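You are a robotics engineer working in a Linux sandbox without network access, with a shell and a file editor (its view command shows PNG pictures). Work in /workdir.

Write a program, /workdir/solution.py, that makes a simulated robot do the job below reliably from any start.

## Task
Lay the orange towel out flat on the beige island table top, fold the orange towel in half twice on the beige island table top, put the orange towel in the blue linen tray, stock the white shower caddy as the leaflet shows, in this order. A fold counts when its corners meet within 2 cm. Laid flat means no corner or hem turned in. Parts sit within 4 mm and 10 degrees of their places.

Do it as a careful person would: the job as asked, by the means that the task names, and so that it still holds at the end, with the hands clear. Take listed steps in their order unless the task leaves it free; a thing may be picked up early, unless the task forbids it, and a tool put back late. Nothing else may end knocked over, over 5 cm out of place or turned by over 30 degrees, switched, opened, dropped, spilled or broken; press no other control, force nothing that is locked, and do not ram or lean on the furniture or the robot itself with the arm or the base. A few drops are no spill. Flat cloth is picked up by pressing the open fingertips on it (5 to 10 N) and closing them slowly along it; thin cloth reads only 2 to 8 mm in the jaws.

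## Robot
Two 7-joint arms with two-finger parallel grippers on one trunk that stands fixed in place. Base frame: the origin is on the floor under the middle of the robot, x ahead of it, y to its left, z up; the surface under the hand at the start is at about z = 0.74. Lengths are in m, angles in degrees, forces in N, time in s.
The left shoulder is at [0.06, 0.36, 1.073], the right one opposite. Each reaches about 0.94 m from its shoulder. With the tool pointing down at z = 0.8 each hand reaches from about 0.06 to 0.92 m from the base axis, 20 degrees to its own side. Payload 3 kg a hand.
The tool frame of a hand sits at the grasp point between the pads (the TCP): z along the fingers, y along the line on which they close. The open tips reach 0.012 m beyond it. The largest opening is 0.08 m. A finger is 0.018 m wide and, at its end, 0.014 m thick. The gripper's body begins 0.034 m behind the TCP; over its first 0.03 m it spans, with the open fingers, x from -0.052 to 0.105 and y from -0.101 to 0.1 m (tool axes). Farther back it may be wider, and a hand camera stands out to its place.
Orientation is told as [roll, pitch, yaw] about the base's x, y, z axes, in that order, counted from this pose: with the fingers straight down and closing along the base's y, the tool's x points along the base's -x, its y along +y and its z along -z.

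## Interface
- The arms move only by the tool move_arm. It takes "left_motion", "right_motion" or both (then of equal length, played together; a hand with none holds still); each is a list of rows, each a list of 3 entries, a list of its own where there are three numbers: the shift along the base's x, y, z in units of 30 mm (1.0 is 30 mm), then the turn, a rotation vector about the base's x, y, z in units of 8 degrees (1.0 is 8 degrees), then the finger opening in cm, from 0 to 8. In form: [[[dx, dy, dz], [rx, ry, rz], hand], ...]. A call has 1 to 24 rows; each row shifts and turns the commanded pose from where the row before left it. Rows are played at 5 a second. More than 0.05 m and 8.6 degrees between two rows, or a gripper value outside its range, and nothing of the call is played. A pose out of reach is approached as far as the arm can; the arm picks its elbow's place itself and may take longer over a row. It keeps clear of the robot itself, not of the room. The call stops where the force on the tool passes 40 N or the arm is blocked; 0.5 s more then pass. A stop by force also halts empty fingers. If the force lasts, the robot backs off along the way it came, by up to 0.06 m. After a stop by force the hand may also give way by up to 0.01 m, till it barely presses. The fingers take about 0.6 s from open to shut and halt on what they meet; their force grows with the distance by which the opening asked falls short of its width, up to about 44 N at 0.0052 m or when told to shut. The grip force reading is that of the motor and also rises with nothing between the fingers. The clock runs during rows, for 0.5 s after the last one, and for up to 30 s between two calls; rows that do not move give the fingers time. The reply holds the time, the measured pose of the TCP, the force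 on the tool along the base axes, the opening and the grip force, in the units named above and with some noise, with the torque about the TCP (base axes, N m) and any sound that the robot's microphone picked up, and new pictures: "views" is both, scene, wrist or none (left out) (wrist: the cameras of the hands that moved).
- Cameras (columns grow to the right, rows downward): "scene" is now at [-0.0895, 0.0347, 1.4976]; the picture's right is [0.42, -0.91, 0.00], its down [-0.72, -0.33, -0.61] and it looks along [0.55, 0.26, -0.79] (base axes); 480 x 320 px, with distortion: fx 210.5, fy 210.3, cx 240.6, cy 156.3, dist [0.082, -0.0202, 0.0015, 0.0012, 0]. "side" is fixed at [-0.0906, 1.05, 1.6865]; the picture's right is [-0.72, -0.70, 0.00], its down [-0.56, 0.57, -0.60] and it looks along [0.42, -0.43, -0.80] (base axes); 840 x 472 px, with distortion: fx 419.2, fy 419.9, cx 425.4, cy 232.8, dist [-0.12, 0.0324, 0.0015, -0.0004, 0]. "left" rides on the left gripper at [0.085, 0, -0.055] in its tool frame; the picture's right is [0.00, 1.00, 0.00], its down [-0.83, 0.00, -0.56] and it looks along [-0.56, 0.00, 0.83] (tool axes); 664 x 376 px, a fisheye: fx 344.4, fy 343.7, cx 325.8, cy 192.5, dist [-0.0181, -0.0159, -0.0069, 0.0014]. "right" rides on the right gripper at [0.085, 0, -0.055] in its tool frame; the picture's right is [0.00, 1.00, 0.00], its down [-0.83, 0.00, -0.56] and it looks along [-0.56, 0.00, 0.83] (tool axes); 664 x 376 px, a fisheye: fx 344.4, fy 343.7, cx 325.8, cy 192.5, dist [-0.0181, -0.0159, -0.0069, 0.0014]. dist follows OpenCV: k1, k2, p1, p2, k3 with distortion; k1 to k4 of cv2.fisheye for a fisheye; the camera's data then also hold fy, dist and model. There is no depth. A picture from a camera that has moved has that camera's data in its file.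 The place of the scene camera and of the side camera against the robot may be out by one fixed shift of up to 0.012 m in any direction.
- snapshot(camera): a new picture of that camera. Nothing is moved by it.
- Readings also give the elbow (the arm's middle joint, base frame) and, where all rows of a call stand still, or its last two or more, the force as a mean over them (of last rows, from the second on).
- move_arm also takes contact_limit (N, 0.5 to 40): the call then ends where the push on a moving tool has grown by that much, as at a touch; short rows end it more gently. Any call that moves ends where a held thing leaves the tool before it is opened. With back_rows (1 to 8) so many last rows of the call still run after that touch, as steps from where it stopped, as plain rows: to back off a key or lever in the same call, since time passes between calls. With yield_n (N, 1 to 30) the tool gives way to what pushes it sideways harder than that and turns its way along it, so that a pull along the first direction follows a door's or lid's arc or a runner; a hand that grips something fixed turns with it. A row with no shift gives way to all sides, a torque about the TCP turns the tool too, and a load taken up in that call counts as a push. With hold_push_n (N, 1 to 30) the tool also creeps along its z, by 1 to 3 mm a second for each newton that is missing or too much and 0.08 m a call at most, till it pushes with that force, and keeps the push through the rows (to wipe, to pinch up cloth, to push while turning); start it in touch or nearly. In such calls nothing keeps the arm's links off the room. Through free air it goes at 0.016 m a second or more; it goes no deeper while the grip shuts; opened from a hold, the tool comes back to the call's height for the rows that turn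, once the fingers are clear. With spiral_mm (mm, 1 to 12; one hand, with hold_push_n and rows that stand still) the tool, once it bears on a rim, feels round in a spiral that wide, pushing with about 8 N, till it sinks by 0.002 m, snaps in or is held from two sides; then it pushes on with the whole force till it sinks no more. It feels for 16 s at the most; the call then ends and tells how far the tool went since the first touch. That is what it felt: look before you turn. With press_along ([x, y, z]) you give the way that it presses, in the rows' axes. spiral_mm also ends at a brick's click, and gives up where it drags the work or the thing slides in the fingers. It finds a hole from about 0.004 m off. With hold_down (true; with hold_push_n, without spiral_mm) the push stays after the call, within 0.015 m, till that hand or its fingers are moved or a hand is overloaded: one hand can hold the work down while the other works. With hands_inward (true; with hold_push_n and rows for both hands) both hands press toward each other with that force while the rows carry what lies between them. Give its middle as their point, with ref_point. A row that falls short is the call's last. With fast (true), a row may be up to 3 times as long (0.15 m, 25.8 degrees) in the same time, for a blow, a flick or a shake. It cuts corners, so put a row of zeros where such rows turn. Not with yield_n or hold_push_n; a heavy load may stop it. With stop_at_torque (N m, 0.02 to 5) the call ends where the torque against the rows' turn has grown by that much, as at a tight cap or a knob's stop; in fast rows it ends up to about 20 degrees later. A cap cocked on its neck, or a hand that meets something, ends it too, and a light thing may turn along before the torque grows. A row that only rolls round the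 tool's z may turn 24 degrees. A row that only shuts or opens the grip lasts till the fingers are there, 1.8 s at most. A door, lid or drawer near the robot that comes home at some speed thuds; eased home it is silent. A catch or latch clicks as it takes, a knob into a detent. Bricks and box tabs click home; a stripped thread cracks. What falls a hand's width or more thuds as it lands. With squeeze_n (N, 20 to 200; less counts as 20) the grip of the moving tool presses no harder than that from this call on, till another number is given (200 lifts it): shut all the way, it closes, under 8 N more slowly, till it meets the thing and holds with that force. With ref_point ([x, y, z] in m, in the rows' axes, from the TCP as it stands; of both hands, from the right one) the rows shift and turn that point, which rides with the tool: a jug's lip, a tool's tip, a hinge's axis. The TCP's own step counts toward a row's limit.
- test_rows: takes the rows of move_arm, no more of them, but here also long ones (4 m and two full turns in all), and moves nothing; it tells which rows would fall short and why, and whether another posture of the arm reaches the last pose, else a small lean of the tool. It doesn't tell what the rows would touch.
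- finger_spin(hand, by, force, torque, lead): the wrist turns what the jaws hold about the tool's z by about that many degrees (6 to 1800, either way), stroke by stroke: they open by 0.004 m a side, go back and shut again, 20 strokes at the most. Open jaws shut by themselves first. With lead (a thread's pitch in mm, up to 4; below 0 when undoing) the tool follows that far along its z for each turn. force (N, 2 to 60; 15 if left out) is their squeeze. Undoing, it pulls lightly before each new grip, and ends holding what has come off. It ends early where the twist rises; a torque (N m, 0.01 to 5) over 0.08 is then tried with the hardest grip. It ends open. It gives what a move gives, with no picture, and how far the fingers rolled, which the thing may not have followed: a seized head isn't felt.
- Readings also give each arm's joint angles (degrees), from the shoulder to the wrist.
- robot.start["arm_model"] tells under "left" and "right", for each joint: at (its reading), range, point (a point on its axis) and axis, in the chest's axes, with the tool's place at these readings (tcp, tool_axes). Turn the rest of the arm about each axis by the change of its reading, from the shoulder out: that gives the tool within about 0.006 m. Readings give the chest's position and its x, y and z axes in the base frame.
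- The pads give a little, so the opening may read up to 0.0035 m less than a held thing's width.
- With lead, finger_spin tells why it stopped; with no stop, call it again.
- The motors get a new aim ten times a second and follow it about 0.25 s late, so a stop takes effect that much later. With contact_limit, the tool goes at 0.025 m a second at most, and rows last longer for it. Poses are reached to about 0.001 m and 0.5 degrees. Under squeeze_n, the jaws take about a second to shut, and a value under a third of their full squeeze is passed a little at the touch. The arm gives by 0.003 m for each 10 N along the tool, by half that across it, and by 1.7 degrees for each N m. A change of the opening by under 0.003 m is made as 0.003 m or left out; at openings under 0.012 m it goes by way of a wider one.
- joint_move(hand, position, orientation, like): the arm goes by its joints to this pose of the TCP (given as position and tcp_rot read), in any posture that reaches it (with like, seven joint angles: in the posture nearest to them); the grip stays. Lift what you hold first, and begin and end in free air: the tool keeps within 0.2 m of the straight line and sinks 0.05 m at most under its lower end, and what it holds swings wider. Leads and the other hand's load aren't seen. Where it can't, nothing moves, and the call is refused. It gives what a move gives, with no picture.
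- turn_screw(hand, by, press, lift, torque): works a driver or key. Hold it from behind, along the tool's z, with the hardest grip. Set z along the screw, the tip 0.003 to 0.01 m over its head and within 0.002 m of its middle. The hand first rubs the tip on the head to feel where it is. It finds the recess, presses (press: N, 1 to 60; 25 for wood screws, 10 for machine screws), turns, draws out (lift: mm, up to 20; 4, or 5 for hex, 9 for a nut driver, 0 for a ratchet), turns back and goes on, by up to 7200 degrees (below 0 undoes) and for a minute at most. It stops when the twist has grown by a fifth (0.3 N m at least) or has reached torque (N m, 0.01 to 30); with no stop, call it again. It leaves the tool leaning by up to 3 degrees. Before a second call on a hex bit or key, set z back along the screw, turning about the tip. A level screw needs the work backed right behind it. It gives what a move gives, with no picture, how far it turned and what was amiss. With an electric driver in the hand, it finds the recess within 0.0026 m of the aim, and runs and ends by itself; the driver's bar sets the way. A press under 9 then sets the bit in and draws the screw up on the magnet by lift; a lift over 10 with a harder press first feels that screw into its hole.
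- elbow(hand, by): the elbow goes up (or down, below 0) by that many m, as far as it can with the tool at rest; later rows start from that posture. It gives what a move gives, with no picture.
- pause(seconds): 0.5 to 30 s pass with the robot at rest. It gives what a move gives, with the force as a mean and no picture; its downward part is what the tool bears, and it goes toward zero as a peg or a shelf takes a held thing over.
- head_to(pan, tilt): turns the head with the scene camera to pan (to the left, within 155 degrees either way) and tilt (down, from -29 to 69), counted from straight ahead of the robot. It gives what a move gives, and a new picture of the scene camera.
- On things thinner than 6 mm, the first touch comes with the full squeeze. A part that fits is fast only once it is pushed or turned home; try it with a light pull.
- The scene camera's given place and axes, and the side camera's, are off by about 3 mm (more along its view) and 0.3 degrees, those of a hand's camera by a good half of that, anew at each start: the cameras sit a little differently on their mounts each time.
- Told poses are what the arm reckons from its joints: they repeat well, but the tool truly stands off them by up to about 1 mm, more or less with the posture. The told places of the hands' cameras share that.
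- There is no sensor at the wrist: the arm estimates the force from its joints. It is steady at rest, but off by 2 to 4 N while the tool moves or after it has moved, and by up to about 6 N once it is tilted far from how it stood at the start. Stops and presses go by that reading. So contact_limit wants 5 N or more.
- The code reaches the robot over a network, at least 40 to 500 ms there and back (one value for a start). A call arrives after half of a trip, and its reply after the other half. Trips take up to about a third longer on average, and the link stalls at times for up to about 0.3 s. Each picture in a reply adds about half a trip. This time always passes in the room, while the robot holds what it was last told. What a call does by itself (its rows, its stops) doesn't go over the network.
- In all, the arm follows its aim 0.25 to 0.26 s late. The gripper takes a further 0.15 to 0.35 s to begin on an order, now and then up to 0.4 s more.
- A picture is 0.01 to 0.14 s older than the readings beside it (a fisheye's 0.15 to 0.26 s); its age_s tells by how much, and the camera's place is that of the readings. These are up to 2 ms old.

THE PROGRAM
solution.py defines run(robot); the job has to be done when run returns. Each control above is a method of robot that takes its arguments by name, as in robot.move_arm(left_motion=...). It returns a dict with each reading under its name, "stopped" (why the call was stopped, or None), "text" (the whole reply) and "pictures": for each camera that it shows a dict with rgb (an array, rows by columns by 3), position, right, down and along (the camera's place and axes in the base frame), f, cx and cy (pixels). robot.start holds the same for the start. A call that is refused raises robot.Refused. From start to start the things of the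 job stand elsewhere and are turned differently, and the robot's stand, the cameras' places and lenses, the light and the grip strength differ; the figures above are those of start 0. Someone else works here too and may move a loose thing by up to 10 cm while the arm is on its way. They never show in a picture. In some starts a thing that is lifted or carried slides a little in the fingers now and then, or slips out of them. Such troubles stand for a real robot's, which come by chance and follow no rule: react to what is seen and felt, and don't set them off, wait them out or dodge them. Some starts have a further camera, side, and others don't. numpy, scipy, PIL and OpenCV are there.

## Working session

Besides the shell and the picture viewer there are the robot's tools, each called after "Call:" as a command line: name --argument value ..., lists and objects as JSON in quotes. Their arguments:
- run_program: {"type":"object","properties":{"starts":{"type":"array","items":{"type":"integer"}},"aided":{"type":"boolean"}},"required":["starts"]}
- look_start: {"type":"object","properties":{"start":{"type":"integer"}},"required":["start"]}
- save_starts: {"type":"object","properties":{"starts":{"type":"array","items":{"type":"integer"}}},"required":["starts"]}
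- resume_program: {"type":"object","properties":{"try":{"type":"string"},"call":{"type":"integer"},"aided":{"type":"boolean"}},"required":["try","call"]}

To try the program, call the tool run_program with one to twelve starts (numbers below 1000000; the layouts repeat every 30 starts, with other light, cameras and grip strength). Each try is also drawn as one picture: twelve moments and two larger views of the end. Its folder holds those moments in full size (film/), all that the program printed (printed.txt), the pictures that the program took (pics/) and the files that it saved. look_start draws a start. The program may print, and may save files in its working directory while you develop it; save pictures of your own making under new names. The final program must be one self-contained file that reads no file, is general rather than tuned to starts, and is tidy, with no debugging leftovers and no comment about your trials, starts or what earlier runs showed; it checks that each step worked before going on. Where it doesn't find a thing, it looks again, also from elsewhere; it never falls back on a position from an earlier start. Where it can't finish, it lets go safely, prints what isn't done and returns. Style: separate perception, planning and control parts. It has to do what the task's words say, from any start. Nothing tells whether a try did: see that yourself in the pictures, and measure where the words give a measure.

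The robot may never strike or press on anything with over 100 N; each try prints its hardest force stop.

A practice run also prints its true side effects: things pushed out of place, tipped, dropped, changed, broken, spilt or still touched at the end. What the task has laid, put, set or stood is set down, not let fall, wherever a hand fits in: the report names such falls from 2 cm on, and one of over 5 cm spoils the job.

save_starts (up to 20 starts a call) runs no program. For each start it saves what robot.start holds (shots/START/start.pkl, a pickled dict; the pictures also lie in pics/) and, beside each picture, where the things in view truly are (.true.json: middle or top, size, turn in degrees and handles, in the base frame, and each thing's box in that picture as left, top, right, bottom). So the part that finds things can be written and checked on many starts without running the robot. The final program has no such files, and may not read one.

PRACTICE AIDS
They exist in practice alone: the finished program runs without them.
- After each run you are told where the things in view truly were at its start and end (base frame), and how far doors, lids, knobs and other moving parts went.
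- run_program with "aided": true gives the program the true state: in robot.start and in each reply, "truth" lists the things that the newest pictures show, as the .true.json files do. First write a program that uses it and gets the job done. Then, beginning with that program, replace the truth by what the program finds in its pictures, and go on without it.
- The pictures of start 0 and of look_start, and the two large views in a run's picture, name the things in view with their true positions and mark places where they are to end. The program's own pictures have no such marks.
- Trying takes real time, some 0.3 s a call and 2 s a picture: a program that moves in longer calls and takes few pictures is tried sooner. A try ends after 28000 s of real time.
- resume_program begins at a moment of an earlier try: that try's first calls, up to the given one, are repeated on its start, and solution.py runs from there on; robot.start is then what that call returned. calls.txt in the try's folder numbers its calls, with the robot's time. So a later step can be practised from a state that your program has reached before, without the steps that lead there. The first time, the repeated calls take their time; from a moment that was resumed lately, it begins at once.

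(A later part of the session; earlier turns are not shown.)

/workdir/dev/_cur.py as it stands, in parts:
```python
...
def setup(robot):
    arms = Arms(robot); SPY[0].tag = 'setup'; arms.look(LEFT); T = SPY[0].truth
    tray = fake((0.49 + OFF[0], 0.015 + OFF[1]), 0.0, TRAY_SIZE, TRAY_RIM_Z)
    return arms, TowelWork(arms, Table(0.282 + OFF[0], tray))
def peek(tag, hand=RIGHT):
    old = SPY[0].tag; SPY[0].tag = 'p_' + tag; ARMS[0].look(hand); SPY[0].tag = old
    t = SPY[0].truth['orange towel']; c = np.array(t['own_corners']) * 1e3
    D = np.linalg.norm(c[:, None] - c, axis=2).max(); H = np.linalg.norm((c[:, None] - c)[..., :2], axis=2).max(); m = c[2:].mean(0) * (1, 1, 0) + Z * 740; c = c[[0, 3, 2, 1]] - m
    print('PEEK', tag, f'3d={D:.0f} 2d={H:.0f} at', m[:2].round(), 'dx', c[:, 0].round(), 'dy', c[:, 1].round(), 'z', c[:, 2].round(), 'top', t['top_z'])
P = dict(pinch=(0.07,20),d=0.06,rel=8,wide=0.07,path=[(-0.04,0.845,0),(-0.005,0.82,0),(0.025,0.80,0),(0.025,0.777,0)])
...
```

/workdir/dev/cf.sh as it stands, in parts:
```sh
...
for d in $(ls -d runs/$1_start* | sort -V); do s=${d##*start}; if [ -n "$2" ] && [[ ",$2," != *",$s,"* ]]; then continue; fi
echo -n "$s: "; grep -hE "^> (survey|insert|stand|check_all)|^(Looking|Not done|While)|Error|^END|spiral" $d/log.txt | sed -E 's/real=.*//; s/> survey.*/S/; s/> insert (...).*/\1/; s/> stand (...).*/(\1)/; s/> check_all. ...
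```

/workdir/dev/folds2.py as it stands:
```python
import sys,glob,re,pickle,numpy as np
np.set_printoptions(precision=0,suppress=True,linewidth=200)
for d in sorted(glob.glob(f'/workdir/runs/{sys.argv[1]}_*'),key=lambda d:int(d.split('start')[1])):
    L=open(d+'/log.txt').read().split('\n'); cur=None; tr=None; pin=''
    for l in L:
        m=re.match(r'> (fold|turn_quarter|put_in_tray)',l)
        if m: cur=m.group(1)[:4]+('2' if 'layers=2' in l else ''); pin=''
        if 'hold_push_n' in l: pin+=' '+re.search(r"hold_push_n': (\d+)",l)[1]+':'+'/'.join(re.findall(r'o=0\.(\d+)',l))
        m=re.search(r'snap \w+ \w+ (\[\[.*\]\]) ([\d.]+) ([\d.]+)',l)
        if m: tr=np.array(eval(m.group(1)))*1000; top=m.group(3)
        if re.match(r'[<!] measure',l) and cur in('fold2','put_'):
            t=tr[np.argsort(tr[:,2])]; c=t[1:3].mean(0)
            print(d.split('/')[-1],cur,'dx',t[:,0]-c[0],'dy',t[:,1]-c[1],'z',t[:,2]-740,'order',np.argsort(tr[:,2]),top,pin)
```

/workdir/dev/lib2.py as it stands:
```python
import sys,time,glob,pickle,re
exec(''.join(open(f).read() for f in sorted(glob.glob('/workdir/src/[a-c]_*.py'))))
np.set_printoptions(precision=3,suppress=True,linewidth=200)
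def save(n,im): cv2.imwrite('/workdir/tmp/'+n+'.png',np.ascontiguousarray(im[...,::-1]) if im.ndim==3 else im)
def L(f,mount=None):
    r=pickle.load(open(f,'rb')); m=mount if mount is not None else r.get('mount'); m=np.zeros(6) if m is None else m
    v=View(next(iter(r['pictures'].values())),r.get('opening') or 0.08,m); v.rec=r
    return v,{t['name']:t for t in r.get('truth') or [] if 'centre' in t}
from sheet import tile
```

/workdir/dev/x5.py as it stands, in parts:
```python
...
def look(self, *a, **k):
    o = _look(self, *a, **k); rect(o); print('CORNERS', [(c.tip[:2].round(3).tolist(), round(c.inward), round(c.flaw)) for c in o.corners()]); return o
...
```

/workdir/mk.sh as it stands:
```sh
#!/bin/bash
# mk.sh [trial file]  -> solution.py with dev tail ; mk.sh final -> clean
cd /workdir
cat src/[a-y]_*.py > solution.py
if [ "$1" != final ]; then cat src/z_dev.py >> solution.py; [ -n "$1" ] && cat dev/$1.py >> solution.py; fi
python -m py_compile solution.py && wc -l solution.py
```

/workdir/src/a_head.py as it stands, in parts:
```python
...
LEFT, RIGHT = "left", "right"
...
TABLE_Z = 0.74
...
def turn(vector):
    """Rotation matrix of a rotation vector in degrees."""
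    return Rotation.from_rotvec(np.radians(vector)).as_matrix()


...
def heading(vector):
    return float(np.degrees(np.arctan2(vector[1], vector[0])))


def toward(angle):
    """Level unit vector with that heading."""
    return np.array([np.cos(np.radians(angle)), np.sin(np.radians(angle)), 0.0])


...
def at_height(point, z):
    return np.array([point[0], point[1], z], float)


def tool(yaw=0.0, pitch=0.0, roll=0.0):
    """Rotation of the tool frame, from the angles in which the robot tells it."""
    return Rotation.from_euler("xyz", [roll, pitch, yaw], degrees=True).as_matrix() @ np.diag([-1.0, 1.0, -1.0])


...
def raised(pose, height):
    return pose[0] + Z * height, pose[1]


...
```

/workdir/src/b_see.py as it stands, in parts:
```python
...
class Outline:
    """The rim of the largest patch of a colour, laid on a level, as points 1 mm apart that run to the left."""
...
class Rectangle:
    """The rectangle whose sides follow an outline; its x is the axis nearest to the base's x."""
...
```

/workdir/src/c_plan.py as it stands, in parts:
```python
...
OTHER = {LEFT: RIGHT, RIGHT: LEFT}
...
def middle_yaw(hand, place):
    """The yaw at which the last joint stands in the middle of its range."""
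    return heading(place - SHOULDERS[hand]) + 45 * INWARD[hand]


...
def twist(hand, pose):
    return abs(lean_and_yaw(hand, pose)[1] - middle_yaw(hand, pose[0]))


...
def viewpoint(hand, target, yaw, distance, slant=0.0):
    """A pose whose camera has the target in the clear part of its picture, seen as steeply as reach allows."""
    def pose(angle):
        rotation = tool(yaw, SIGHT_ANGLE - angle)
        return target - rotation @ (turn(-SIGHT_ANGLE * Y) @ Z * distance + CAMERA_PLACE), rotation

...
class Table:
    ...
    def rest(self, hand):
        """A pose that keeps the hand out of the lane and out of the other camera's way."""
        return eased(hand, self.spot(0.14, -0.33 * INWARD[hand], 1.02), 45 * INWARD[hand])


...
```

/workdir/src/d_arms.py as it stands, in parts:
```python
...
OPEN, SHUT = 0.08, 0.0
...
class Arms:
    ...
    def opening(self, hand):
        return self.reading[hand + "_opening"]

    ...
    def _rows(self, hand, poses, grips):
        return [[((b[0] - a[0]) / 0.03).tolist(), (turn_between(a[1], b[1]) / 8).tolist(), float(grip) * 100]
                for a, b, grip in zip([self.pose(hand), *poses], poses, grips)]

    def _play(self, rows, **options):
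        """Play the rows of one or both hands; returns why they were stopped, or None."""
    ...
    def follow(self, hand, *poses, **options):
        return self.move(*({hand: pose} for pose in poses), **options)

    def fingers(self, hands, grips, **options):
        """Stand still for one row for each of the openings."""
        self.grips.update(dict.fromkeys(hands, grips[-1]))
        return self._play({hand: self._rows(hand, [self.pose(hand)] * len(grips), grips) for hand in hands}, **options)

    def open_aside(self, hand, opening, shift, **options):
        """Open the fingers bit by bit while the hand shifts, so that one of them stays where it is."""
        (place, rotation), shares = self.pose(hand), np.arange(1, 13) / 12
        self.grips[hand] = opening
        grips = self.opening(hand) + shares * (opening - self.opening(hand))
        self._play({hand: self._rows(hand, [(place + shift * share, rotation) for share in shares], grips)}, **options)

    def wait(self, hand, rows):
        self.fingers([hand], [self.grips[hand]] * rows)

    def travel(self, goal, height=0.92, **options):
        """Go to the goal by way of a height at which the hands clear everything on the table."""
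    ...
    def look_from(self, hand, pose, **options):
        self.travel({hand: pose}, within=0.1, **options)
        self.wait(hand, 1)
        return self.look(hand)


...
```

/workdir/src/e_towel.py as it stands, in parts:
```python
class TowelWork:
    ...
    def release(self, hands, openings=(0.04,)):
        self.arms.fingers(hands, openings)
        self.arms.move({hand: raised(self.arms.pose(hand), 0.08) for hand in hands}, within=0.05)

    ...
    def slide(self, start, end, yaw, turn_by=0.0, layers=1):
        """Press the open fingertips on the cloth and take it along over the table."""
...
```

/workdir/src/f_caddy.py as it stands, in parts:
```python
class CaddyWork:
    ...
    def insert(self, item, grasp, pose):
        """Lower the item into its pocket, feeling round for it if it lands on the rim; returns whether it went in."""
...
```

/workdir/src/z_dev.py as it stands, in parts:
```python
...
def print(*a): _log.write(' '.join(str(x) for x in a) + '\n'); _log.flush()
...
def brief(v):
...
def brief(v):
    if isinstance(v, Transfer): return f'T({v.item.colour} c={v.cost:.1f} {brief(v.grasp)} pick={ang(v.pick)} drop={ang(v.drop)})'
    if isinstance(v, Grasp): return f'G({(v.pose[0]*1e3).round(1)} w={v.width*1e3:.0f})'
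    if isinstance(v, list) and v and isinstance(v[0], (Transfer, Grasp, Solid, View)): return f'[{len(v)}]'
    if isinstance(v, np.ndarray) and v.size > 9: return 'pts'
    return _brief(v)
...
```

View /workdir/tmp/a.png

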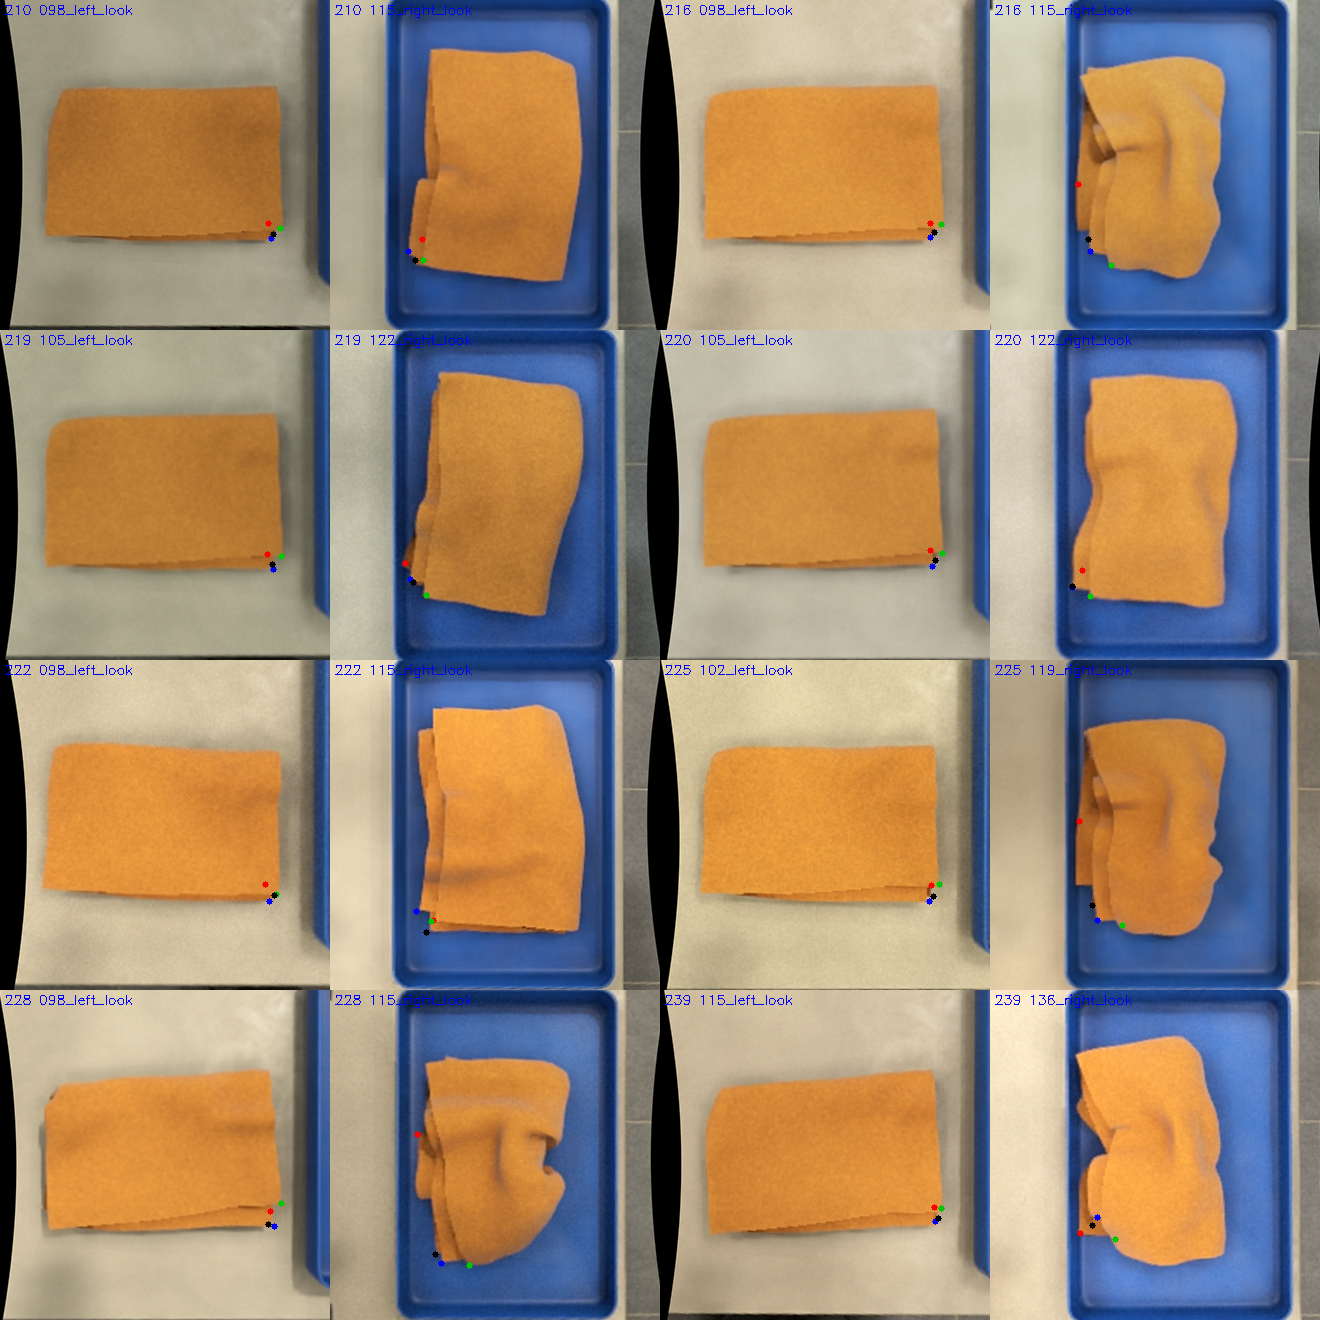

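```bash
cd /workdir; cat mr.sh dev/rs.py dev/r6.py dev/pk.sh dev/pv.py; grep -n "hold_push_n\|snap\|^>" runs/062_start220/log.txt | sed -n '/fold.*layers=2/,$p' | sed -E 's/ j=\[[^]]*\]//g' | cut -c1-200 | head -30
```

```text
#!/bin/bash
# mr.sh trial 'P dict'
cd /workdir; (cat dev/rs.py; echo "P = dict($2)"; cat dev/$1.py; echo "print('PARAMS', P)") > dev/_cur.py; ./mk.sh _cur >/dev/null
class FakeRect: pass
def fake(mid, yaw, size, z=0.75):
    r = FakeRect(); r.middle = np.array([*mid, z]); r.yaw = yaw; r.size = np.array(size); r.rotation = turn(yaw * Z)
    r.corners = r.middle + np.array([at_height(r.size / 2 * s, 0) for s in ((-1, -1), (1, -1), (1, 1), (-1, 1))]) @ r.rotation.T
    return r
def setup(robot):
    arms = Arms(robot); SPY[0].tag = 'setup'; arms.look(LEFT); T = SPY[0].truth
    tray = fake((0.49 + OFF[0], 0.015 + OFF[1]), 0.0, TRAY_SIZE, TRAY_RIM_Z)
    return arms, TowelWork(arms, Table(0.282 + OFF[0], tray))
def peek(tag, hand=RIGHT):
    old = SPY[0].tag; SPY[0].tag = 'p_' + tag; ARMS[0].look(hand); SPY[0].tag = old
    t = SPY[0].truth['orange towel']; c = np.array(t['own_corners']) * 1e3
    D = np.linalg.norm(c[:, None] - c, axis=2).max(); H = np.linalg.norm((c[:, None] - c)[..., :2], axis=2).max(); m = c[2:].mean(0) * (1, 1, 0) + Z * 740; c = c[[0, 3, 2, 1]] - m
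    print('PEEK', tag, f'3d={D:.0f} 2d={H:.0f} at', m[:2].round(), 'dx', c[:, 0].round(), 'dy', c[:, 1].round(), 'z', c[:, 2].round(), 'top', t['top_z'])
OFF = P.get('off', (0, 0))
def trial(robot):
    arms, w = setup(robot); tray = w.table.tray; H = RIGHT
    stack = Rectangle(Outline(arms.look(LEFT), 'orange', 0.752)); print(brief(stack))
    arms.move({LEFT: w.table.rest(LEFT)})
    out = stack.rotation[:, 0]; lever = stack.size[0] / 2 - P['d']
    grip = stack.middle + out * lever + stack.rotation[:, 1] * P.get('side', 0)
    w.PINCHES[4] = P['pinch']
    w.pinch({H: (grip, tool(stack.yaw + 90))}, layers=4); peek('pinch', H)
    def held(base, yaw, ahead, z, pitch):
        return at_height(base + toward(yaw) * ahead, z), turn(-pitch * toward(yaw + 90)) @ tool(yaw + 90)
    top = 0.89
    arms.follow(H, *(held(grip, stack.yaw, *p) for p in ((0, 0.79, 0), (-0.015, 0.83, 0), (-0.02, top, 0))), step=0.025); peek('hang', H)
    base = tray.middle + tray.rotation[:, 0] * P.get('side', 0); yaw = tray.yaw - 90
    arms.follow(H, held(base, yaw, P['path'][0][0], top, 0), step=0.03)
    arms.follow(H, *(held(base, yaw, *p) for p in P['path']), step=0.012); peek('drawn', H)
    arms.fingers([H], [SHUT] * 2, hold_push_n=P['rel']); arms.open_aside(H, P['wide'], P.get('aside', 0) * tray.rotation[:, 1], hold_push_n=P['rel'])
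    w.release([H], [P['wide']])
    arms.look_from(H, viewpoint(H, tray.middle, 90, 0.36), grip=OPEN); peek('end', H)
#!/bin/bash
cd /workdir; for d in $(ls -d runs/* | tail -${1:-1}); do echo "== $d"; grep -hE "PARAMS|PEEK|^!|Error|TEXT|END" $d/log.txt | grep -E "PARAMS|^!|Error|TEXT|${2:-.}" | cut -c1-220; done
import sys; sys.path.insert(0,'/workdir/dev')
from lib2 import *
# pv.py nlast 'tags' ncols W [crop]
ims=[]
for d in sorted(glob.glob('/workdir/runs/*'))[-int(sys.argv[1]):]:
    for f in sorted(glob.glob(d+'/snap*_p_*.pkl')):
        if 'right_p_scene' in f or 'left_p_scene' in f: continue
        tag=f.split('_p_')[1][:-4]
        if sys.argv[2]!='all' and tag not in sys.argv[2].split(','): continue
        W=int(sys.argv[4])
        if tag.startswith('end'):
            from zm import topview
            im=np.ascontiguousarray(np.rot90(topview(f,0.17,W),len(sys.argv)>5)[int(W*0.125):int(W*0.125)+W*3//4])
        elif tag in('scene','side'):
            im=np.asarray(next(iter(pickle.load(open(f,'rb'))['pictures'].values()))['rgb'])[90:240,150:350]; im=cv2.resize(im,(W,W*3//4),interpolation=cv2.INTER_CUBIC)
        else:
            im=L(f)[0].rgb[:,81:582]; im=cv2.resize(im,(W,W*3//4),interpolation=cv2.INTER_AREA)
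        im=np.ascontiguousarray(im); cv2.putText(im,d.split('/')[-1][:3]+' '+tag,(4,16),0,0.5,(0,0,255),2); ims.append(im)
save('a',tile(ims,int(sys.argv[3])))
179:> fold Rect(mid=[0.622 0.268] yaw=-2.3 size=[294.097 236.732] ext=[297.798 245.504] gaps=[5.342 4.333 4.396 2.115] bulge=7.4 whole=True) layers=2 aside=-0.0150 real=622
180:> pinch {left: P([0.6255, 0.3582, 0.76] z=[-0.0, -0.05, -1.0] x=87.7), right: P([0.6184, 0.1776, 0.76] z=[0.0, 0.05, -1.0] x=-92.3)} 2 real=622
181:> pressing_height 2 real=622
183:> pressing_height 2 real=622
188:  96 t=210 m {'hold_push_n': 18} l: [0.6274, 0.3578, 0.7586] [0.4, -3.2, -92.0] F[-4.0, -0.4, 18.5] o=0.009 r: [0.6196, 0.18, 0.7591] [-0.5, -3.8, 88.0] F[-3.2, 2.7, 19.9] o=0.0097 
190:> check_layers [left, right] 2 real=668
193:> check_layers [left, right] 2 real=699
197:> measure [0.54  0.236 0.   ] [0.1595, 0.2397] 4 real=721
198:> look [0.54  0.236 0.   ] 0.3800 0.7500 real=721
201:  105 snap left look [[0.5, 0.12, 0.743], [0.498, 0.112, 0.759], [0.484, 0.12, 0.752], [0.49, 0.116, 0.749]] 0.28 0.769
207:> put_in_tray Rect(mid=[0.563 0.235] yaw=1.0 size=[159.159 245.525] ext=[163.086 249.874] gaps=[ 9.374  3.794 12.894  3.429] bulge=9.0 whole=True) real=728
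211:  109 snap right put_in_tray [[0.5, 0.12, 0.743], [0.498, 0.112, 0.759], [0.484, 0.12, 0.752], [0.49, 0.116, 0.749]] 0.28 0.769
212:> pinch {right: P([0.5824, 0.2352, 0.75] z=[-0.0, 0.17, -0.98] x=-89.0)} layers=4 real=737
213:> pressing_height 4 real=737
218:  113 t=248 m {'hold_push_n': 20} r: [0.584, 0.2405, 0.7657] [-0.5, -10.1, 90.8] F[-3.4, -1.4, 19.6] o=0.0167 
222:  117 t=258 m {'hold_push_n': 8} r: [0.5917, -0.0551, 0.7784] [-0.1, -10.0, -0.4] F[-2.3, 1.3, 7.8] o=0.0147 
223:  118 t=262 m {'hold_push_n': 8} r: [0.592, -0.0563, 0.7753] [0.3, -10.0, -0.5] F[0.2, 1.8, 8.0] o=0.0701 
224:> release [right] [0.0700] real=830
227:> measure [ 0.591 -0.036  0.775] [0.246 0.159] layers=6 slack=0.0120 real=839
228:> look [ 0.591 -0.036  0.775] 0.3800 0.7540 real=839
230:  122 snap right look [[0.509, 0.054, 0.747], [0.485, 0.042, 0.761], [0.493, 0.061, 0.757], [0.493, 0.063, 0.751]] 0.25 0.784
```

```bash
cd /workdir; for s in 226 231 225; do echo == $s; grep -B9 -m1 -E "^! (check_layers|pinch):" runs/062_start$s/log.txt | sed -E 's/ j=\[[^]]*\]//g' | cut -c1-290; done; echo; grep -B9 -E "^! (check_layers):" runs/062_start226/log.txt | tail -10 | sed -E 's/ j=\[[^]]*\]//g' | cut -c1-290; for s in 214 232 228 225; do echo == $s;  grep -B2 -E "left the tool" runs/062_start$s/log.txt | sed -E 's/ j=\[[^]]*\]//g; s/the commanded.*//' | cut -c1-260; done
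```

```text
== 226
  94 t=213 m {'hold_push_n': 18} l: [0.5234, 0.4125, 0.7575] [0.1, -3.2, -91.3] F[-1.7, -0.2, 18.3] o=0.0522 r: [0.5202, 0.2379, 0.7585] [-0.3, -3.8, 88.8] F[0.1, 4.3, 17.8] o=0.0522 
  95 t=215 m  l: [0.5193, 0.4119, 0.7788] [-0.2, -3.0, -90.9] F[-0.4, -0.6, -0.4] o=0.057 r: [0.5154, 0.2324, 0.7762] [0.3, -2.1, 88.8] F[-1.3, 2.4, 2.1] o=0.0573 
  96 t=216 m {'contact_limit': 12} l: [0.5212, 0.4129, 0.7629] [-0.2, -3.0, -90.9] F[0.7, 0.7, 1.3] o=0.057 r: [0.519, 0.2341, 0.7633] [0.3, -3.1, 88.8] F[-1.4, 2.5, 3.0] o=0.0573 
  97 t=223 m {'hold_push_n': 24} l: [0.525, 0.4123, 0.7577] [0.6, -2.6, -91.2] F[0.4, 1.2, 25.2] o=0.0078 r: [0.5209, 0.2384, 0.7586] [-0.3, -3.7, 88.9] F[-2.0, 0.5, 25.7] o=0.0107 
  98 t=227 m  l: [0.3459, 0.3719, 0.913] [-30.9, -2.8, -88.2] F[0.7, -0.9, -0.3] o=0.0063 r: [0.3471, 0.1968, 0.9102] [30.1, -2.1, 88.8] F[-2.0, 2.9, 1.7] o=0.0092 
> check_layers [left, right] 2 real=794
  99 t=229 m  l: [0.2509, 0.3734, 0.8382] [-49.5, -2.0, -87.8] F[0.7, 0.8, 0.0] o=0.0048 r: [0.2505, 0.2005, 0.8379] [50.1, -1.9, 87.7] F[-2.2, 1.0, -1.5] o=0.0089 
  100 t=233 m  l: [0.4453, 0.3725, 0.8286] [-50.4, -2.1, -87.7] F[-0.9, 1.3, -1.8] o=0.0048 r: [0.4453, 0.2001, 0.8284] [50.2, -1.9, 87.7] F[-2.7, 5.6, 0.7] o=0.0089 
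> check_layers [left, right] 2 real=822
! check_layers: a layer of the towel slipped out of the fingers
== 231
  95 t=179 m  l: [0.5664, 0.3115, 0.7799] [-0.5, -3.2, -91.9] F[0.1, 0.0, 0.9] o=0.0537 r: [0.56, 0.1269, 0.7769] [0.1, -2.6, 88.2] F[-0.8, 0.1, -0.4] o=0.0539 
  96 t=180 m {'contact_limit': 12} l: [0.5688, 0.3109, 0.7632] [-0.1, -3.0, -92.4] F[0.1, 0.7, 1.4] o=0.0537 r: [0.5627, 0.1282, 0.7632] [0.3, -3.0, 87.7] F[-1.1, 0.1, 1.2] o=0.0539 
  97 t=184 m {'hold_push_n': 21} l: [0.5724, 0.3095, 0.7577] [0.4, -2.8, -92.3] F[-0.8, 0.2, 22.5] o=0.0079 r: [0.5651, 0.1316, 0.7584] [-0.2, -3.4, 87.9] F[-2.2, 0.4, 21.1] o=0.0065 
  98 t=186 m {'hold_push_n': 18} l: [0.572, 0.3095, 0.7578] [0.1, -2.6, -92.3] F[1.4, 1.9, 18.1] o=0.0524 r: [0.5658, 0.1305, 0.7582] [-0.2, -3.2, 87.8] F[-0.6, 0.7, 19.3] o=0.052 
  99 t=187 m  l: [0.5669, 0.311, 0.779] [0.0, -3.2, -91.9] F[1.0, -0.1, 0.9] o=0.0574 r: [0.5594, 0.1265, 0.7765] [0.5, -2.6, 88.3] F[-1.1, 1.4, 0.6] o=0.057 
  100 t=188 m {'contact_limit': 12} l: [0.5701, 0.3109, 0.7626] [-0.1, -3.2, -91.9] F[-0.9, 0.6, 1.8] o=0.0574 r: [0.5637, 0.1284, 0.763] [0.0, -2.8, 87.8] F[-0.4, 1.1, 1.1] o=0.0569 
  101 t=192 m {'hold_push_n': 24} l: [0.5724, 0.3107, 0.7581] [0.2, -3.2, -92.2] F[-2.0, 1.0, 22.9] o=0.0106 r: [0.5665, 0.1318, 0.758] [-0.6, -3.6, 87.9] F[-1.9, 0.3, 22.6] o=0.0065 
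  102 t=194 m {'hold_push_n': 18} l: [0.5725, 0.3104, 0.7576] [0.1, -3.0, -92.2] F[-2.3, 0.3, 19.0] o=0.0554 r: [0.5678, 0.1301, 0.7581] [-0.3, -3.7, 87.8] F[1.8, -0.8, 19.8] o=0.0556 
  103 t=195 m  l: [0.5692, 0.3109, 0.7975] [-0.3, -3.2, -92.2] F[-0.2, 0.3, -0.6] o=0.0571 r: [0.564, 0.1284, 0.7966] [-0.1, -3.3, 87.8] F[0.2, 0.2, 1.2] o=0.0574 
! pinch: the fingers did not get hold of the cloth
== 225
  316 t=627 m {'hold_push_n': 18} l: [0.5267, 0.4152, 0.7575] [0.4, -2.6, -93.4] F[0.4, 0.8, 21.2] o=0.0516 r: [0.5152, 0.2384, 0.7579] [-0.2, -3.2, 86.7] F[0.2, -2.5, 19.7] o=0.0516 
  317 t=628 m  l: [0.5203, 0.4153, 0.7786] [-0.4, -3.5, -93.4] F[-0.2, -0.4, 0.0] o=0.0567 r: [0.5102, 0.2326, 0.7755] [0.0, -2.5, 86.7] F[0.8, -0.3, -1.1] o=0.0575 
  318 t=630 m {'contact_limit': 12} l: [0.523, 0.4151, 0.7634] [0.1, -3.2, -93.4] F[0.2, -0.3, 1.0] o=0.0567 r: [0.5129, 0.2348, 0.763] [0.3, -2.9, 86.7] F[0.4, 0.0, 1.4] o=0.0575 
  319 t=634 m {'hold_push_n': 24} l: [0.527, 0.4149, 0.7574] [0.5, -3.0, -93.2] F[-1.3, 0.5, 24.3] o=0.0086 r: [0.5158, 0.2391, 0.758] [-0.5, -3.6, 86.3] F[-0.1, -0.6, 24.5] o=0.0111 
  320 t=637 m  l: [0.3465, 0.3743, 0.9156] [-30.0, -2.4, -88.5] F[0.4, 0.2, 0.4] o=0.0065 r: [0.3464, 0.1966, 0.9116] [30.5, -2.3, 89.2] F[2.2, 1.2, -0.2] o=0.0095 
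> check_layers [left, right] 2 real=2050
  321 t=639 m  l: [0.2497, 0.3759, 0.8378] [-50.5, -2.1, -87.7] F[1.5, 0.0, 0.8] o=0.0062 r: [0.2498, 0.2014, 0.837] [50.3, -1.7, 87.6] F[1.9, 0.8, 1.0] o=0.0092 
  322 t=642 m  l: [0.4457, 0.3754, 0.8275] [-50.0, -1.9, -87.7] F[0.3, -0.2, 0.9] o=0.0062 r: [0.4459, 0.2001, 0.8277] [50.3, -5.7, 83.1] F[0.7, 0.7, 0.8] o=0.0092 
> check_layers [left, right] 2 real=2080
! check_layers: a layer of the towel slipped out of the fingers

  201 t=466 m  l: [0.5213, 0.4129, 0.788] [0.0, -3.1, -90.0] F[0.4, -0.4, -0.7] o=0.0511 r: [0.5207, 0.2346, 0.7875] [-0.2, -2.8, 90.0] F[-1.4, 0.6, 2.9] o=0.0511 
  202 t=467 m {'contact_limit': 12} l: [0.52, 0.4134, 0.7626] [0.0, -3.1, -89.9] F[-0.3, -0.6, -0.9] o=0.0511 r: [0.5204, 0.2351, 0.7633] [-0.1, -3.2, 90.0] F[-2.9, 0.1, 1.7] o=0.0511 
  203 t=471 m {'hold_push_n': 18} l: [0.5219, 0.412, 0.7578] [0.5, -3.3, -89.9] F[-1.9, -0.2, 18.3] o=0.007 r: [0.5222, 0.2378, 0.7592] [-0.3, -3.6, 89.9] F[-2.5, 1.8, 16.5] o=0.0089 
  204 t=473 m {'hold_push_n': 18} l: [0.5225, 0.4122, 0.7578] [0.3, -2.7, -89.8] F[-0.8, -0.7, 19.1] o=0.0492 r: [0.5218, 0.2379, 0.7588] [-0.3, -3.3, 89.9] F[-1.4, 1.4, 17.5] o=0.05 
  205 t=475 m  l: [0.5176, 0.413, 0.7788] [-0.4, -3.1, -90.3] F[0.6, 0.5, -0.7] o=0.0544 r: [0.5186, 0.2322, 0.777] [0.1, -3.0, 89.9] F[-1.7, -0.1, 2.5] o=0.054 
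  206 t=476 m {'contact_limit': 12} l: [0.5209, 0.4132, 0.7634] [0.2, -3.3, -89.8] F[0.0, -0.1, 0.1] o=0.0544 r: [0.5208, 0.235, 0.7631] [0.1, -3.0, 90.5] F[-2.7, 0.3, 2.7] o=0.054 
  207 t=480 m {'hold_push_n': 21} l: [0.5233, 0.4133, 0.7578] [0.6, -3.4, -89.6] F[-0.2, -0.9, 19.5] o=0.0078 r: [0.5228, 0.2384, 0.7589] [-0.2, -3.3, 90.2] F[-1.1, 1.0, 20.9] o=0.0104 
  208 t=484 m  l: [0.3467, 0.3728, 0.9163] [-30.3, -2.5, -88.9] F[0.0, -2.7, -0.7] o=0.0059 r: [0.3478, 0.1978, 0.9136] [30.4, -2.0, 88.7] F[-3.0, 2.9, -0.3] o=0.0078 
> check_layers [left, right] 2 real=1615
! check_layers: a layer of the towel slipped out of the fingers
== 214
  28 t=52 m {'hold_push_n': 8} r: [0.4184, 0.3705, 0.7568] [0.2, -10.4, 64.0] F[-0.2, 0.6, 8.2] o=0.0082 
< take_lowest_corner 0.5244
  29 t=54 m  l: [0.4402, 0.6019, 1.118] [-0.3, -0.1, -89.8] F[-0.6, -1.2, -0.9] o=0.0054 r: [0.4172, 0.3699, 0.8502] [0.2, -9.8, 64.0] F[0.5, 0.2, 0.2] o=0.0 stopped in row 3 (right hand): the held thing left the tool; 
--
  87 t=165 m {'contact_limit': 12} l: [0.5315, 0.244, 0.7592] [0.0, 0.0, 163.6] F[-0.5, -1.1, 0.8] o=0.0551 
  88 t=171 m {'hold_push_n': 8} l: [0.5318, 0.2439, 0.7555] [-0.1, 0.1, 163.5] F[1.2, -2.2, 8.1] o=0.0078 
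  89 t=173 m  l: [0.522, 0.2653, 0.8426] [0.1, 0.0, -173.9] F[-0.8, -0.3, -0.6] o=0.0 r: [0.4487, 0.0878, 0.8774] [0.0, 0.0, 74.7] F[1.0, 0.5, -1.3] o=0.0044 stopped in row 5 (left hand): the held thing left the tool; 
== 232
  17 t=34 m {'hold_push_n': 8} l: [0.7729, -0.0796, 0.7582] [0.2, 20.5, 147.1] F[-1.1, 0.0, 8.9] o=0.0044 
> take_lowest_corner left real=75
  18 t=36 m  l: [0.7717, -0.0794, 0.8127] [0.5, 20.1, 147.2] F[-0.9, 0.0, -0.3] o=0.0 stopped in row 2 (left hand): the held thing left the tool; 
--
  74 t=156 m {'hold_push_n': 8} r: [0.5989, -0.067, 0.7553] [-0.5, -0.4, 91.1] F[-0.2, 1.0, 8.2] o=0.0067 
< take_lowest_corner 0.4433
  75 t=158 m  l: [0.596, 0.1697, 1.0423] [-0.1, -0.1, -89.9] F[-0.3, 0.9, -0.8] o=0.0076 r: [0.5976, -0.0684, 0.8707] [-0.3, -0.2, 91.0] F[-0.2, -0.5, -0.1] o=0.0 stopped in row 3 (right hand): the held thing left the tool; 
== 228
  192 t=379 m {'contact_limit': 12} l: [0.5704, 0.1701, 0.7574] [-0.1, -0.1, -169.9] F[1.6, -0.2, 1.2] o=0.055 
  193 t=386 m {'hold_push_n': 8} l: [0.571, 0.1694, 0.7558] [0.3, 0.2, -170.0] F[1.3, -0.6, 8.2] o=0.0068 
  194 t=387 m  l: [0.5696, 0.172, 0.8086] [0.0, 0.2, -167.7] F[-0.1, 1.7, 0.3] o=0.0 r: [0.4861, -0.0183, 0.8531] [0.2, 0.3, 62.1] F[1.1, 1.1, -0.3] o=0.0068 stopped in row 3 (left hand): the held thing left the tool; 
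== 225
```

```bash
cd /workdir; cat dev/folds3.py; python dev/folds3.py 062; python dev/folds3.py 044; python dev/folds2.py 044; cat dev/r1.py
```

```text
import sys,glob,re,pickle,numpy as np
np.set_printoptions(precision=0,suppress=True,linewidth=200)
for run in sys.argv[1:]:
  for d in sorted(glob.glob(f'/workdir/runs/{run}_*'),key=lambda d:int(d.split('start')[1])):
    L=open(d+'/log.txt').read().split('\n'); cur=None; tr=None; pin=None; prev=''
    for l in L:
        m=re.match(r'> (fold|turn_quarter|put_in_tray)',l)
        if m: cur=m.group(1)[:4]+('2' if 'layers=2' in l else ''); pin=None; before=tr
        if 'hold_push_n' in l and cur=='fold2' and pin is None:
            pin=[np.array(eval(re.search(h+r': (\[.*?\])',prev)[1]))*1e3 for h in 'lr']; yaw=eval(re.search(r'r: \[.*?\] (\[.*?\])',prev)[1])[2]-90
            op=re.findall(r'o=0\.(\d+)',l)
        if re.match(r'\s+\d+ t=',l): prev=l
        m=re.search(r'snap \w+ \w+ (\[\[.*\]\]) ([\d.]+) ([\d.]+)',l)
        if m: tr=np.array(eval(m.group(1)))*1000
        if re.match(r'[<!] measure',l) and cur=='fold2' and pin:
            t=tr[np.argsort(tr[:,2])]; c=t[1:3].mean(0); o=np.argsort(before[:,2]); s=''
            for nm,pair in (('low',o[:2]),('top',o[2:])):
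                a,b=sorted(before[pair][:,:2],key=lambda p:p[0]); u=(b-a)/np.linalg.norm(b-a); v=np.array([-u[1],u[0]]); m=(a+b)/2
                s+=f'{nm}: len {np.linalg.norm(b-a):.0f} R {(pin[1][:2]-m)@u:.1f},{(pin[1][:2]-m)@v:.0f} L {(pin[0][:2]-m)@u:.1f} dyaw {yaw-np.degrees(np.arctan2(u[1],u[0])):.1f} | '
            print(d.split('/')[-1][:3],d.split('start')[1],s,'dx',t[:,0]-c[0],op)
062 210 low: len 292 R -2.3,20 L -5.4 dyaw 0.7 | top: len 292 R -2.3,23 L -4.1 dyaw 0.3 |  dx [12.  2. -2.  9.] ['0088', '011']
062 216 low: len 290 R -4.4,21 L -8.0 dyaw 1.7 | top: len 289 R -2.6,25 L -3.1 dyaw 0.7 |  dx [12.  2. -2. 12.] ['0099', '0102']
062 219 low: len 292 R -0.5,22 L -3.3 dyaw 0.9 | top: len 292 R 0.6,24 L -1.0 dyaw 0.6 |  dx [12.  2. -2. 12.] ['0097', '0109']
062 220 low: len 290 R 3.3,21 L 0.4 dyaw 1.1 | top: len 288 R 4.3,24 L 2.6 dyaw 0.7 |  dx [13.  3. -3. 11.] ['009', '0097']
062 222 low: len 289 R 0.1,21 L -2.5 dyaw 0.5 | top: len 287 R -1.7,24 L -1.8 dyaw -0.3 |  dx [13.  3. -3.  5.] ['0107', '0078']
062 225 low: len 291 R -2.8,24 L -6.1 dyaw 1.2 | top: len 291 R -1.6,27 L -2.4 dyaw 0.4 |  dx [12.  2. -2. 16.] ['01', '0105']
062 228 low: len 287 R -1.6,26 L -4.3 dyaw 1.1 | top: len 286 R -0.9,30 L -1.8 dyaw 0.5 |  dx [13.  1. -1. 23.] ['0084', '0092']
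062 239 low: len 292 R -4.0,24 L -6.5 dyaw 0.5 | top: len 290 R -2.1,25 L -4.6 dyaw 0.6 |  dx [12.  2. -2. 12.] ['0084', '0095']
044 180 low: len 292 R -3.3,23 L -4.6 dyaw 0.7 | top: len 291 R -5.3,26 L -6.0 dyaw 0.5 |  dx [10.  2. -2. 18.] ['0095', '0134']
044 184 low: len 293 R -4.1,24 L -4.8 dyaw 0.7 | top: len 290 R -3.0,25 L -4.6 dyaw 1.0 |  dx [26.  0. -0. 26.] ['0091', '009']
044 193 low: len 291 R -4.8,24 L -7.7 dyaw 0.8 | top: len 293 R -2.9,27 L -3.8 dyaw 0.2 |  dx [10.  0. -0. 34.] ['0104', '0111']
044 197 low: len 293 R -1.2,23 L -3.6 dyaw 0.8 | top: len 294 R -2.8,25 L -3.9 dyaw 0.4 |  dx [11.  1. -1. 30.] ['0084', '0106']
044 199 low: len 291 R -1.6,23 L -4.4 dyaw 1.0 | top: len 292 R -2.4,26 L -3.9 dyaw 0.6 |  dx [13.  2. -2. 30.] ['0093', '0096']
044 200 low: len 291 R -4.7,22 L -4.9 dyaw 0.4 | top: len 290 R -2.6,25 L -3.5 dyaw 0.6 |  dx [17.  1. -1. 21.] ['0108', '0099']
044 201 low: len 295 R -4.5,20 L -8.3 dyaw 1.2 | top: len 291 R -3.1,22 L -4.8 dyaw 0.6 |  dx [13.  2. -2. 27.] ['0091', '0083']
044 203 low: len 293 R -2.0,20 L -6.4 dyaw 1.0 | top: len 293 R -1.5,23 L -5.4 dyaw 0.8 |  dx [10.  2. -2. 24.] ['0107', '0092']
044_start180 fold2 dx [10.  2. -2. 18.] dy [-3. -2.  2. -2.] z [ 3.  9. 14. 23.] order [0 3 2 1] 0.782  14:0095/0134
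044_start180 put_ dx [-57.  -4.   4.   5.] dy [28. -4.  4. 18.] z [ 7.  9.  9. 19.] order [0 2 3 1] 0.793  22:0176 15:0168 15:079
044_start184 fold2 dx [26.  0. -0. 26.] dy [-18.  -8.   8.  -0.] z [ 6. 13. 15. 18.] order [0 3 2 1] 0.776  14:0091/009
044_start184 put_ dx [-28. -12.  12.   4.] dy [ -2. -14.  14. -16.] z [ 7.  7. 22. 23.] order [0 3 1 2] 0.788  22:0157 15:0143 15:0796
044_start193 fold2 dx [10.  0. -0. 34.] dy [ -4.  -3.   3. -12.] z [ 4. 11. 16. 17.] order [0 3 2 1] 0.777  14:0104/0111
044_start193 put_ dx [-28.  -2.   2.  -8.] dy [  1. -17.  17. -19.] z [ 7. 12. 16. 20.] order [0 3 1 2] 0.78  22:0208 15:0183 15:0791
044_start197 fold2 dx [11.  1. -1. 30.] dy [  1.   1.  -1. -13.] z [ 3.  5. 13. 23.] order [2 1 0 3] 0.775  14:0084/0106
044_start197 put_ dx [-8.  0. -0.  6.] dy [ 7.  1. -1. 30.] z [ 7. 10. 16. 27.] order [2 1 0 3] 0.78  22:0194 15:0179 15:0794
044_start199 fold2 dx [13.  2. -2. 30.] dy [ -7.  -4.   4. -13.] z [ 4. 11. 14. 15.] order [0 3 2 1] 0.776  14:0093/0096
044_start199 put_ dx [-60.   4.  -4.  12.] dy [10.  4. -4. 31.] z [ 7.  9. 13. 16.] order [0 3 2 1] 0.786  22:0168 15:0136 15:0792
044_start200 fold2 dx [17.  1. -1. 21.] dy [-10.  -8.   8.  -6.] z [ 4. 11. 13. 16.] order [0 3 2 1] 0.779  14:0108/0099
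044_start200 put_ dx [-86.   2.  -2.  12.] dy [  2.  12. -12.  14.] z [ 7.  7. 10. 14.] order [0 3 2 1] 0.783  22:023 15:0161 15:0784
044_start201 fold2 dx [13.  2. -2. 27.] dy [-5. -5.  5. -9.] z [ 3.  8. 12. 20.] order [0 3 2 1] 0.778  14:0091/0083
044_start201 put_ dx [-43.   3.  -3.   8.] dy [19.  5. -5. 24.] z [ 7.  7. 10. 25.] order [0 3 2 1] 0.777  22:0182 15:0169 15:0793
044_start203 fold2 dx [10.  2. -2. 24.] dy [-3. -6.  6. -6.] z [ 3. 11. 14. 16.] order [0 3 2 1] 0.777  14:0107/0092
044_start203 put_ dx [-85.   0.   0. -59.] dy [-12.  14. -14. -18.] z [7. 7. 7. 7.] order [0 1 2 3] 0.792  22:0181 15:0163 15:0792
OFF = (0, 0)
def trial(robot):
    arms, w = setup(robot); spot, hands = w.spot, list(INWARD)
    sheet = Rectangle(Outline(arms.look(LEFT), 'orange', 0.748)); layers = 2; aside = -0.015
    half, gap = sheet.size[0] / 2, max(0.178, sheet.size[1] - 0.056)
    middle = sheet.middle + sheet.rotation[:, 0] * P['shift']
    w.PINCHES[2] = P['pinch']
    w.pinch(along_crease(at_height(middle, 0.76), gap, yaw=sheet.yaw), layers); peek('pinch')
    if P.get('slack') is not None: gap = norm(arms.place(LEFT) - arms.place(RIGHT)) - P['slack']
    top, low, pitch = TABLE_Z + half + 0.04, 0.828, 50
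    def crease(ahead, z, angle): return along_crease(spot(ahead, aside, z), gap, angle)
    arms.move(along_crease(at_height(middle, 0.85), gap, yaw=sheet.yaw), crease(middle[0] - w.table.edge, top, 0), step=0.03); peek('hang')
    if P.get('stop'):
        peek('hangL', LEFT); SPY[0].tag='p_scene'; robot.snapshot(camera='scene'); return
    arms.move(crease(0.07, top, 30), crease(-0.03, top, pitch), crease(-0.03, low + 0.01, pitch), step=0.035)
    arms.move(*(crease(ahead, low, pitch) for ahead in np.linspace(0.015, half + 0.02, 4)), step=0.02)
    arms.move(crease(half + 0.06, 0.785, 20), crease(half + 0.085, 0.768 + 0.004 * layers, 10), step=0.03)
    arms.fingers(hands, [0.03])
    arms.move(crease(half + 0.085, 0.86, 10), step=0.02, within=0.05)
    w.look(spot(half / 2 + 0.085, aside, 0), 0.38); peek('end', LEFT)
```

```bash
cd /workdir; cat > dev/r7.py <<'E'
OFF = P.get('off', (0, 0))
def scene(tag):
    old = SPY[0].tag; SPY[0].tag = 'p_scene' ; SPY[0].snapshot(camera='scene'); SPY[0].tag = old
def trial(robot):
    arms, w = setup(robot); tray = w.table.tray
    stack = Rectangle(Outline(arms.look(LEFT), 'orange', 0.752)); print(brief(stack)); peek('start', LEFT)
    hem = P['end'] == 'hem'; H = RIGHT if hem else LEFT; O = OTHER[H]
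    if hem:
        w.slide(stack.middle, stack.middle + Y * 0.06, 90, layers=4)
        stack = Rectangle(w.look(stack.middle + Y * 0.06, 0.38, 0.752)); peek('slid', LEFT)
    arms.travel({O: w.table.rest(O)})
    out = stack.rotation[:, 1] * (-1 if hem else 1); yaw = heading(out)
    edge = stack.middle + out * stack.size[1] / 2 + stack.rotation[:, 0] * P.get('side', 0)
    def held(toe, head, pitch, opening):
        """toe: inner tip corner of the finger that stands on the cloth"""
        o = toward(head); lean = turn(np.cross(Z, o) * pitch)
        R = min((tool(head + 90), tool(head - 90)), key=lambda R: twist(H, (toe, R))) if flip is None else tool(head + flip)
        return toe + lean @ (o * opening / 2 + Z * 0.012), lean @ R
    flip = P['flip']
    toe = at_height(edge - out * P['d'], TABLE_Z + 0.017); op = P.get('op', 0.08); p0, p1 = P['pitch']
    first = held(toe, yaw, p0, op)
    arms.travel({H: raised(first, 0.05)}, height=0.88, grip=op); arms.follow(H, raised(first, 0.015)); arms.follow(H, first, contact_limit=12)
    arms.fingers([H], [op] * 4, hold_push_n=P['push']); peek('down', H)
    now = arms.pose(H); shift = now[0] - first[0]; print('shift', shift * 1e3)
    ops = np.linspace(op, 0.018, 15)[1:]; pit = np.interp(ops, (0.035, op), (p1, p0))
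    poses = [held(toe + shift, yaw, p, o) for p, o in zip(pit, ops)]
    arms.grips[H] = SHUT
    arms._play({H: arms._rows(H, poses + poses[-1:] * 2, [*ops, 0, 0])}, hold_push_n=P['push']); peek('pinch', H)
    L = stack.size[1] - P['d']; o = arms.opening(H)
    arms.follow(H, *(held(at_height(toe - out * b, z), yaw, p, o) for b, z, p in ((0, 0.79, p1), (0.03, 0.87, 0), (0.1, 0.95, 0), (0.12, 1.0, 0))), step=0.025); peek('hang', H); scene('hang')
    head = tray.yaw + P['head']; o2 = toward(head)
    def tr(a, z, p): return held(at_height(tray.middle + o2 * a + tray.rotation[:, 0] * 0, z), head, p, o)
    path = P['path']
    arms.follow(H, tr(path[0][0], 1.0, path[0][2]), step=0.03); arms.wait(H, 3); peek('over', H); scene('over')
    arms.follow(H, *(tr(*p) for p in path), step=0.015); peek('drawn', H); scene('drawn')
    arms.fingers([H], [SHUT] * 2, hold_push_n=P['rel'])
    arms.open_aside(H, P['wide'], o2 * (P['wide'] - o) / 2 * P.get('aside', 1), hold_push_n=P['rel'])
    w.release([H], [P['wide']])
    arms.travel({LEFT: w.table.rest(LEFT)})
    arms.look_from(RIGHT, viewpoint(RIGHT, tray.middle, 90, 0.36), grip=OPEN); peek('end', RIGHT)
E
./mr.sh r7 "end='hem', d=0.068, pitch=(10,18), push=10, flip=90, head=0, path=[(-0.11,0.97,0),(-0.09,0.935,0),(-0.03,0.89,0),(0.04,0.83,0),(0.075,0.79,0),(0.075,0.765,0)], rel=6, wide=0.06"; python - <<'E'
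import sys; sys.path.insert(0,'/workdir/dev')
from lib2 import *
print(middle_yaw(RIGHT,np.array([.46,.25,0])), middle_yaw(RIGHT,np.array([.56,.0,0])))
E
```

```text
101.74563342528795 80.75388725443675
```

Call:
resume_program --try "050_start180" --call 135 --aided true

```text
start 180: the program ran to its end; ended at 265 s after 20 calls; force stops 0; side effects: sc towel is still touched; picture: runs/063_start180/film.png
truly, at the start (base frame, m): orange towel middle [0.525, 0.354, 0.763], its own corners [[0.516, 0.32, 0.742], [0.643, 0.255, 0.752], [0.636, 0.3, 0.773], [0.398, 0.368, 0.743]], 24% lying open; beige island table top top [0.674, 0.485, 0.74], turned -90.0 degrees; blue linen tray top [0.49, 0.015, 0.744], turned -90.0 degrees; green shampoo bottle middle [0.498, 0.566, 0.797], turned -45.0 degrees; blue shower gel bottle middle [0.416, 0.884, 0.757], turned -179.0 degrees; orange lotion bottle middle [0.384, 0.648, 0.797], turned -7.0 degrees; purple deodorant bottle middle [0.331, 0.735, 0.787], turned 111.0 degrees; pink soap bar middle [0.354, 0.837, 0.769], turned -70.0 degrees; yellow nail brush middle [0.326, 0.61, 0.773], turned -104.0 degrees; blue linen tray middle [0.49, 0.015, 0.757], turned -90.0 degrees
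truly, at the end (base frame, m): orange towel middle [0.459, 0.357, 0.829], its own corners [[0.408, 0.309, 0.896], [0.402, 0.314, 0.924], [0.394, 0.317, 0.921], [0.401, 0.311, 0.918]], 12% lying open; beige island table top top [0.674, 0.485, 0.74], turned -90.0 degrees; blue linen tray top [0.49, 0.015, 0.744], turned -90.0 degrees; green shampoo bottle middle [0.498, 0.566, 0.797], turned -45.0 degrees; blue shower gel bottle middle [0.416, 0.884, 0.757], turned -179.0 degrees; orange lotion bottle middle [0.384, 0.648, 0.797], turned -7.0 degrees; purple deodorant bottle middle [0.331, 0.735, 0.787], turned 111.0 degrees; pink soap bar middle [0.354, 0.837, 0.769], turned -70.0 degrees; yellow nail brush middle [0.326, 0.61, 0.773], turned -104.0 degrees; shower stock board middle [0.475, 0.685, 0.745], turned -90.0 degrees; white shower caddy middle [0.561, 0.7, 0.767], turned -90.0 degrees; blue linen tray middle [0.49, 0.015, 0.757], turned -90.0 degrees
```

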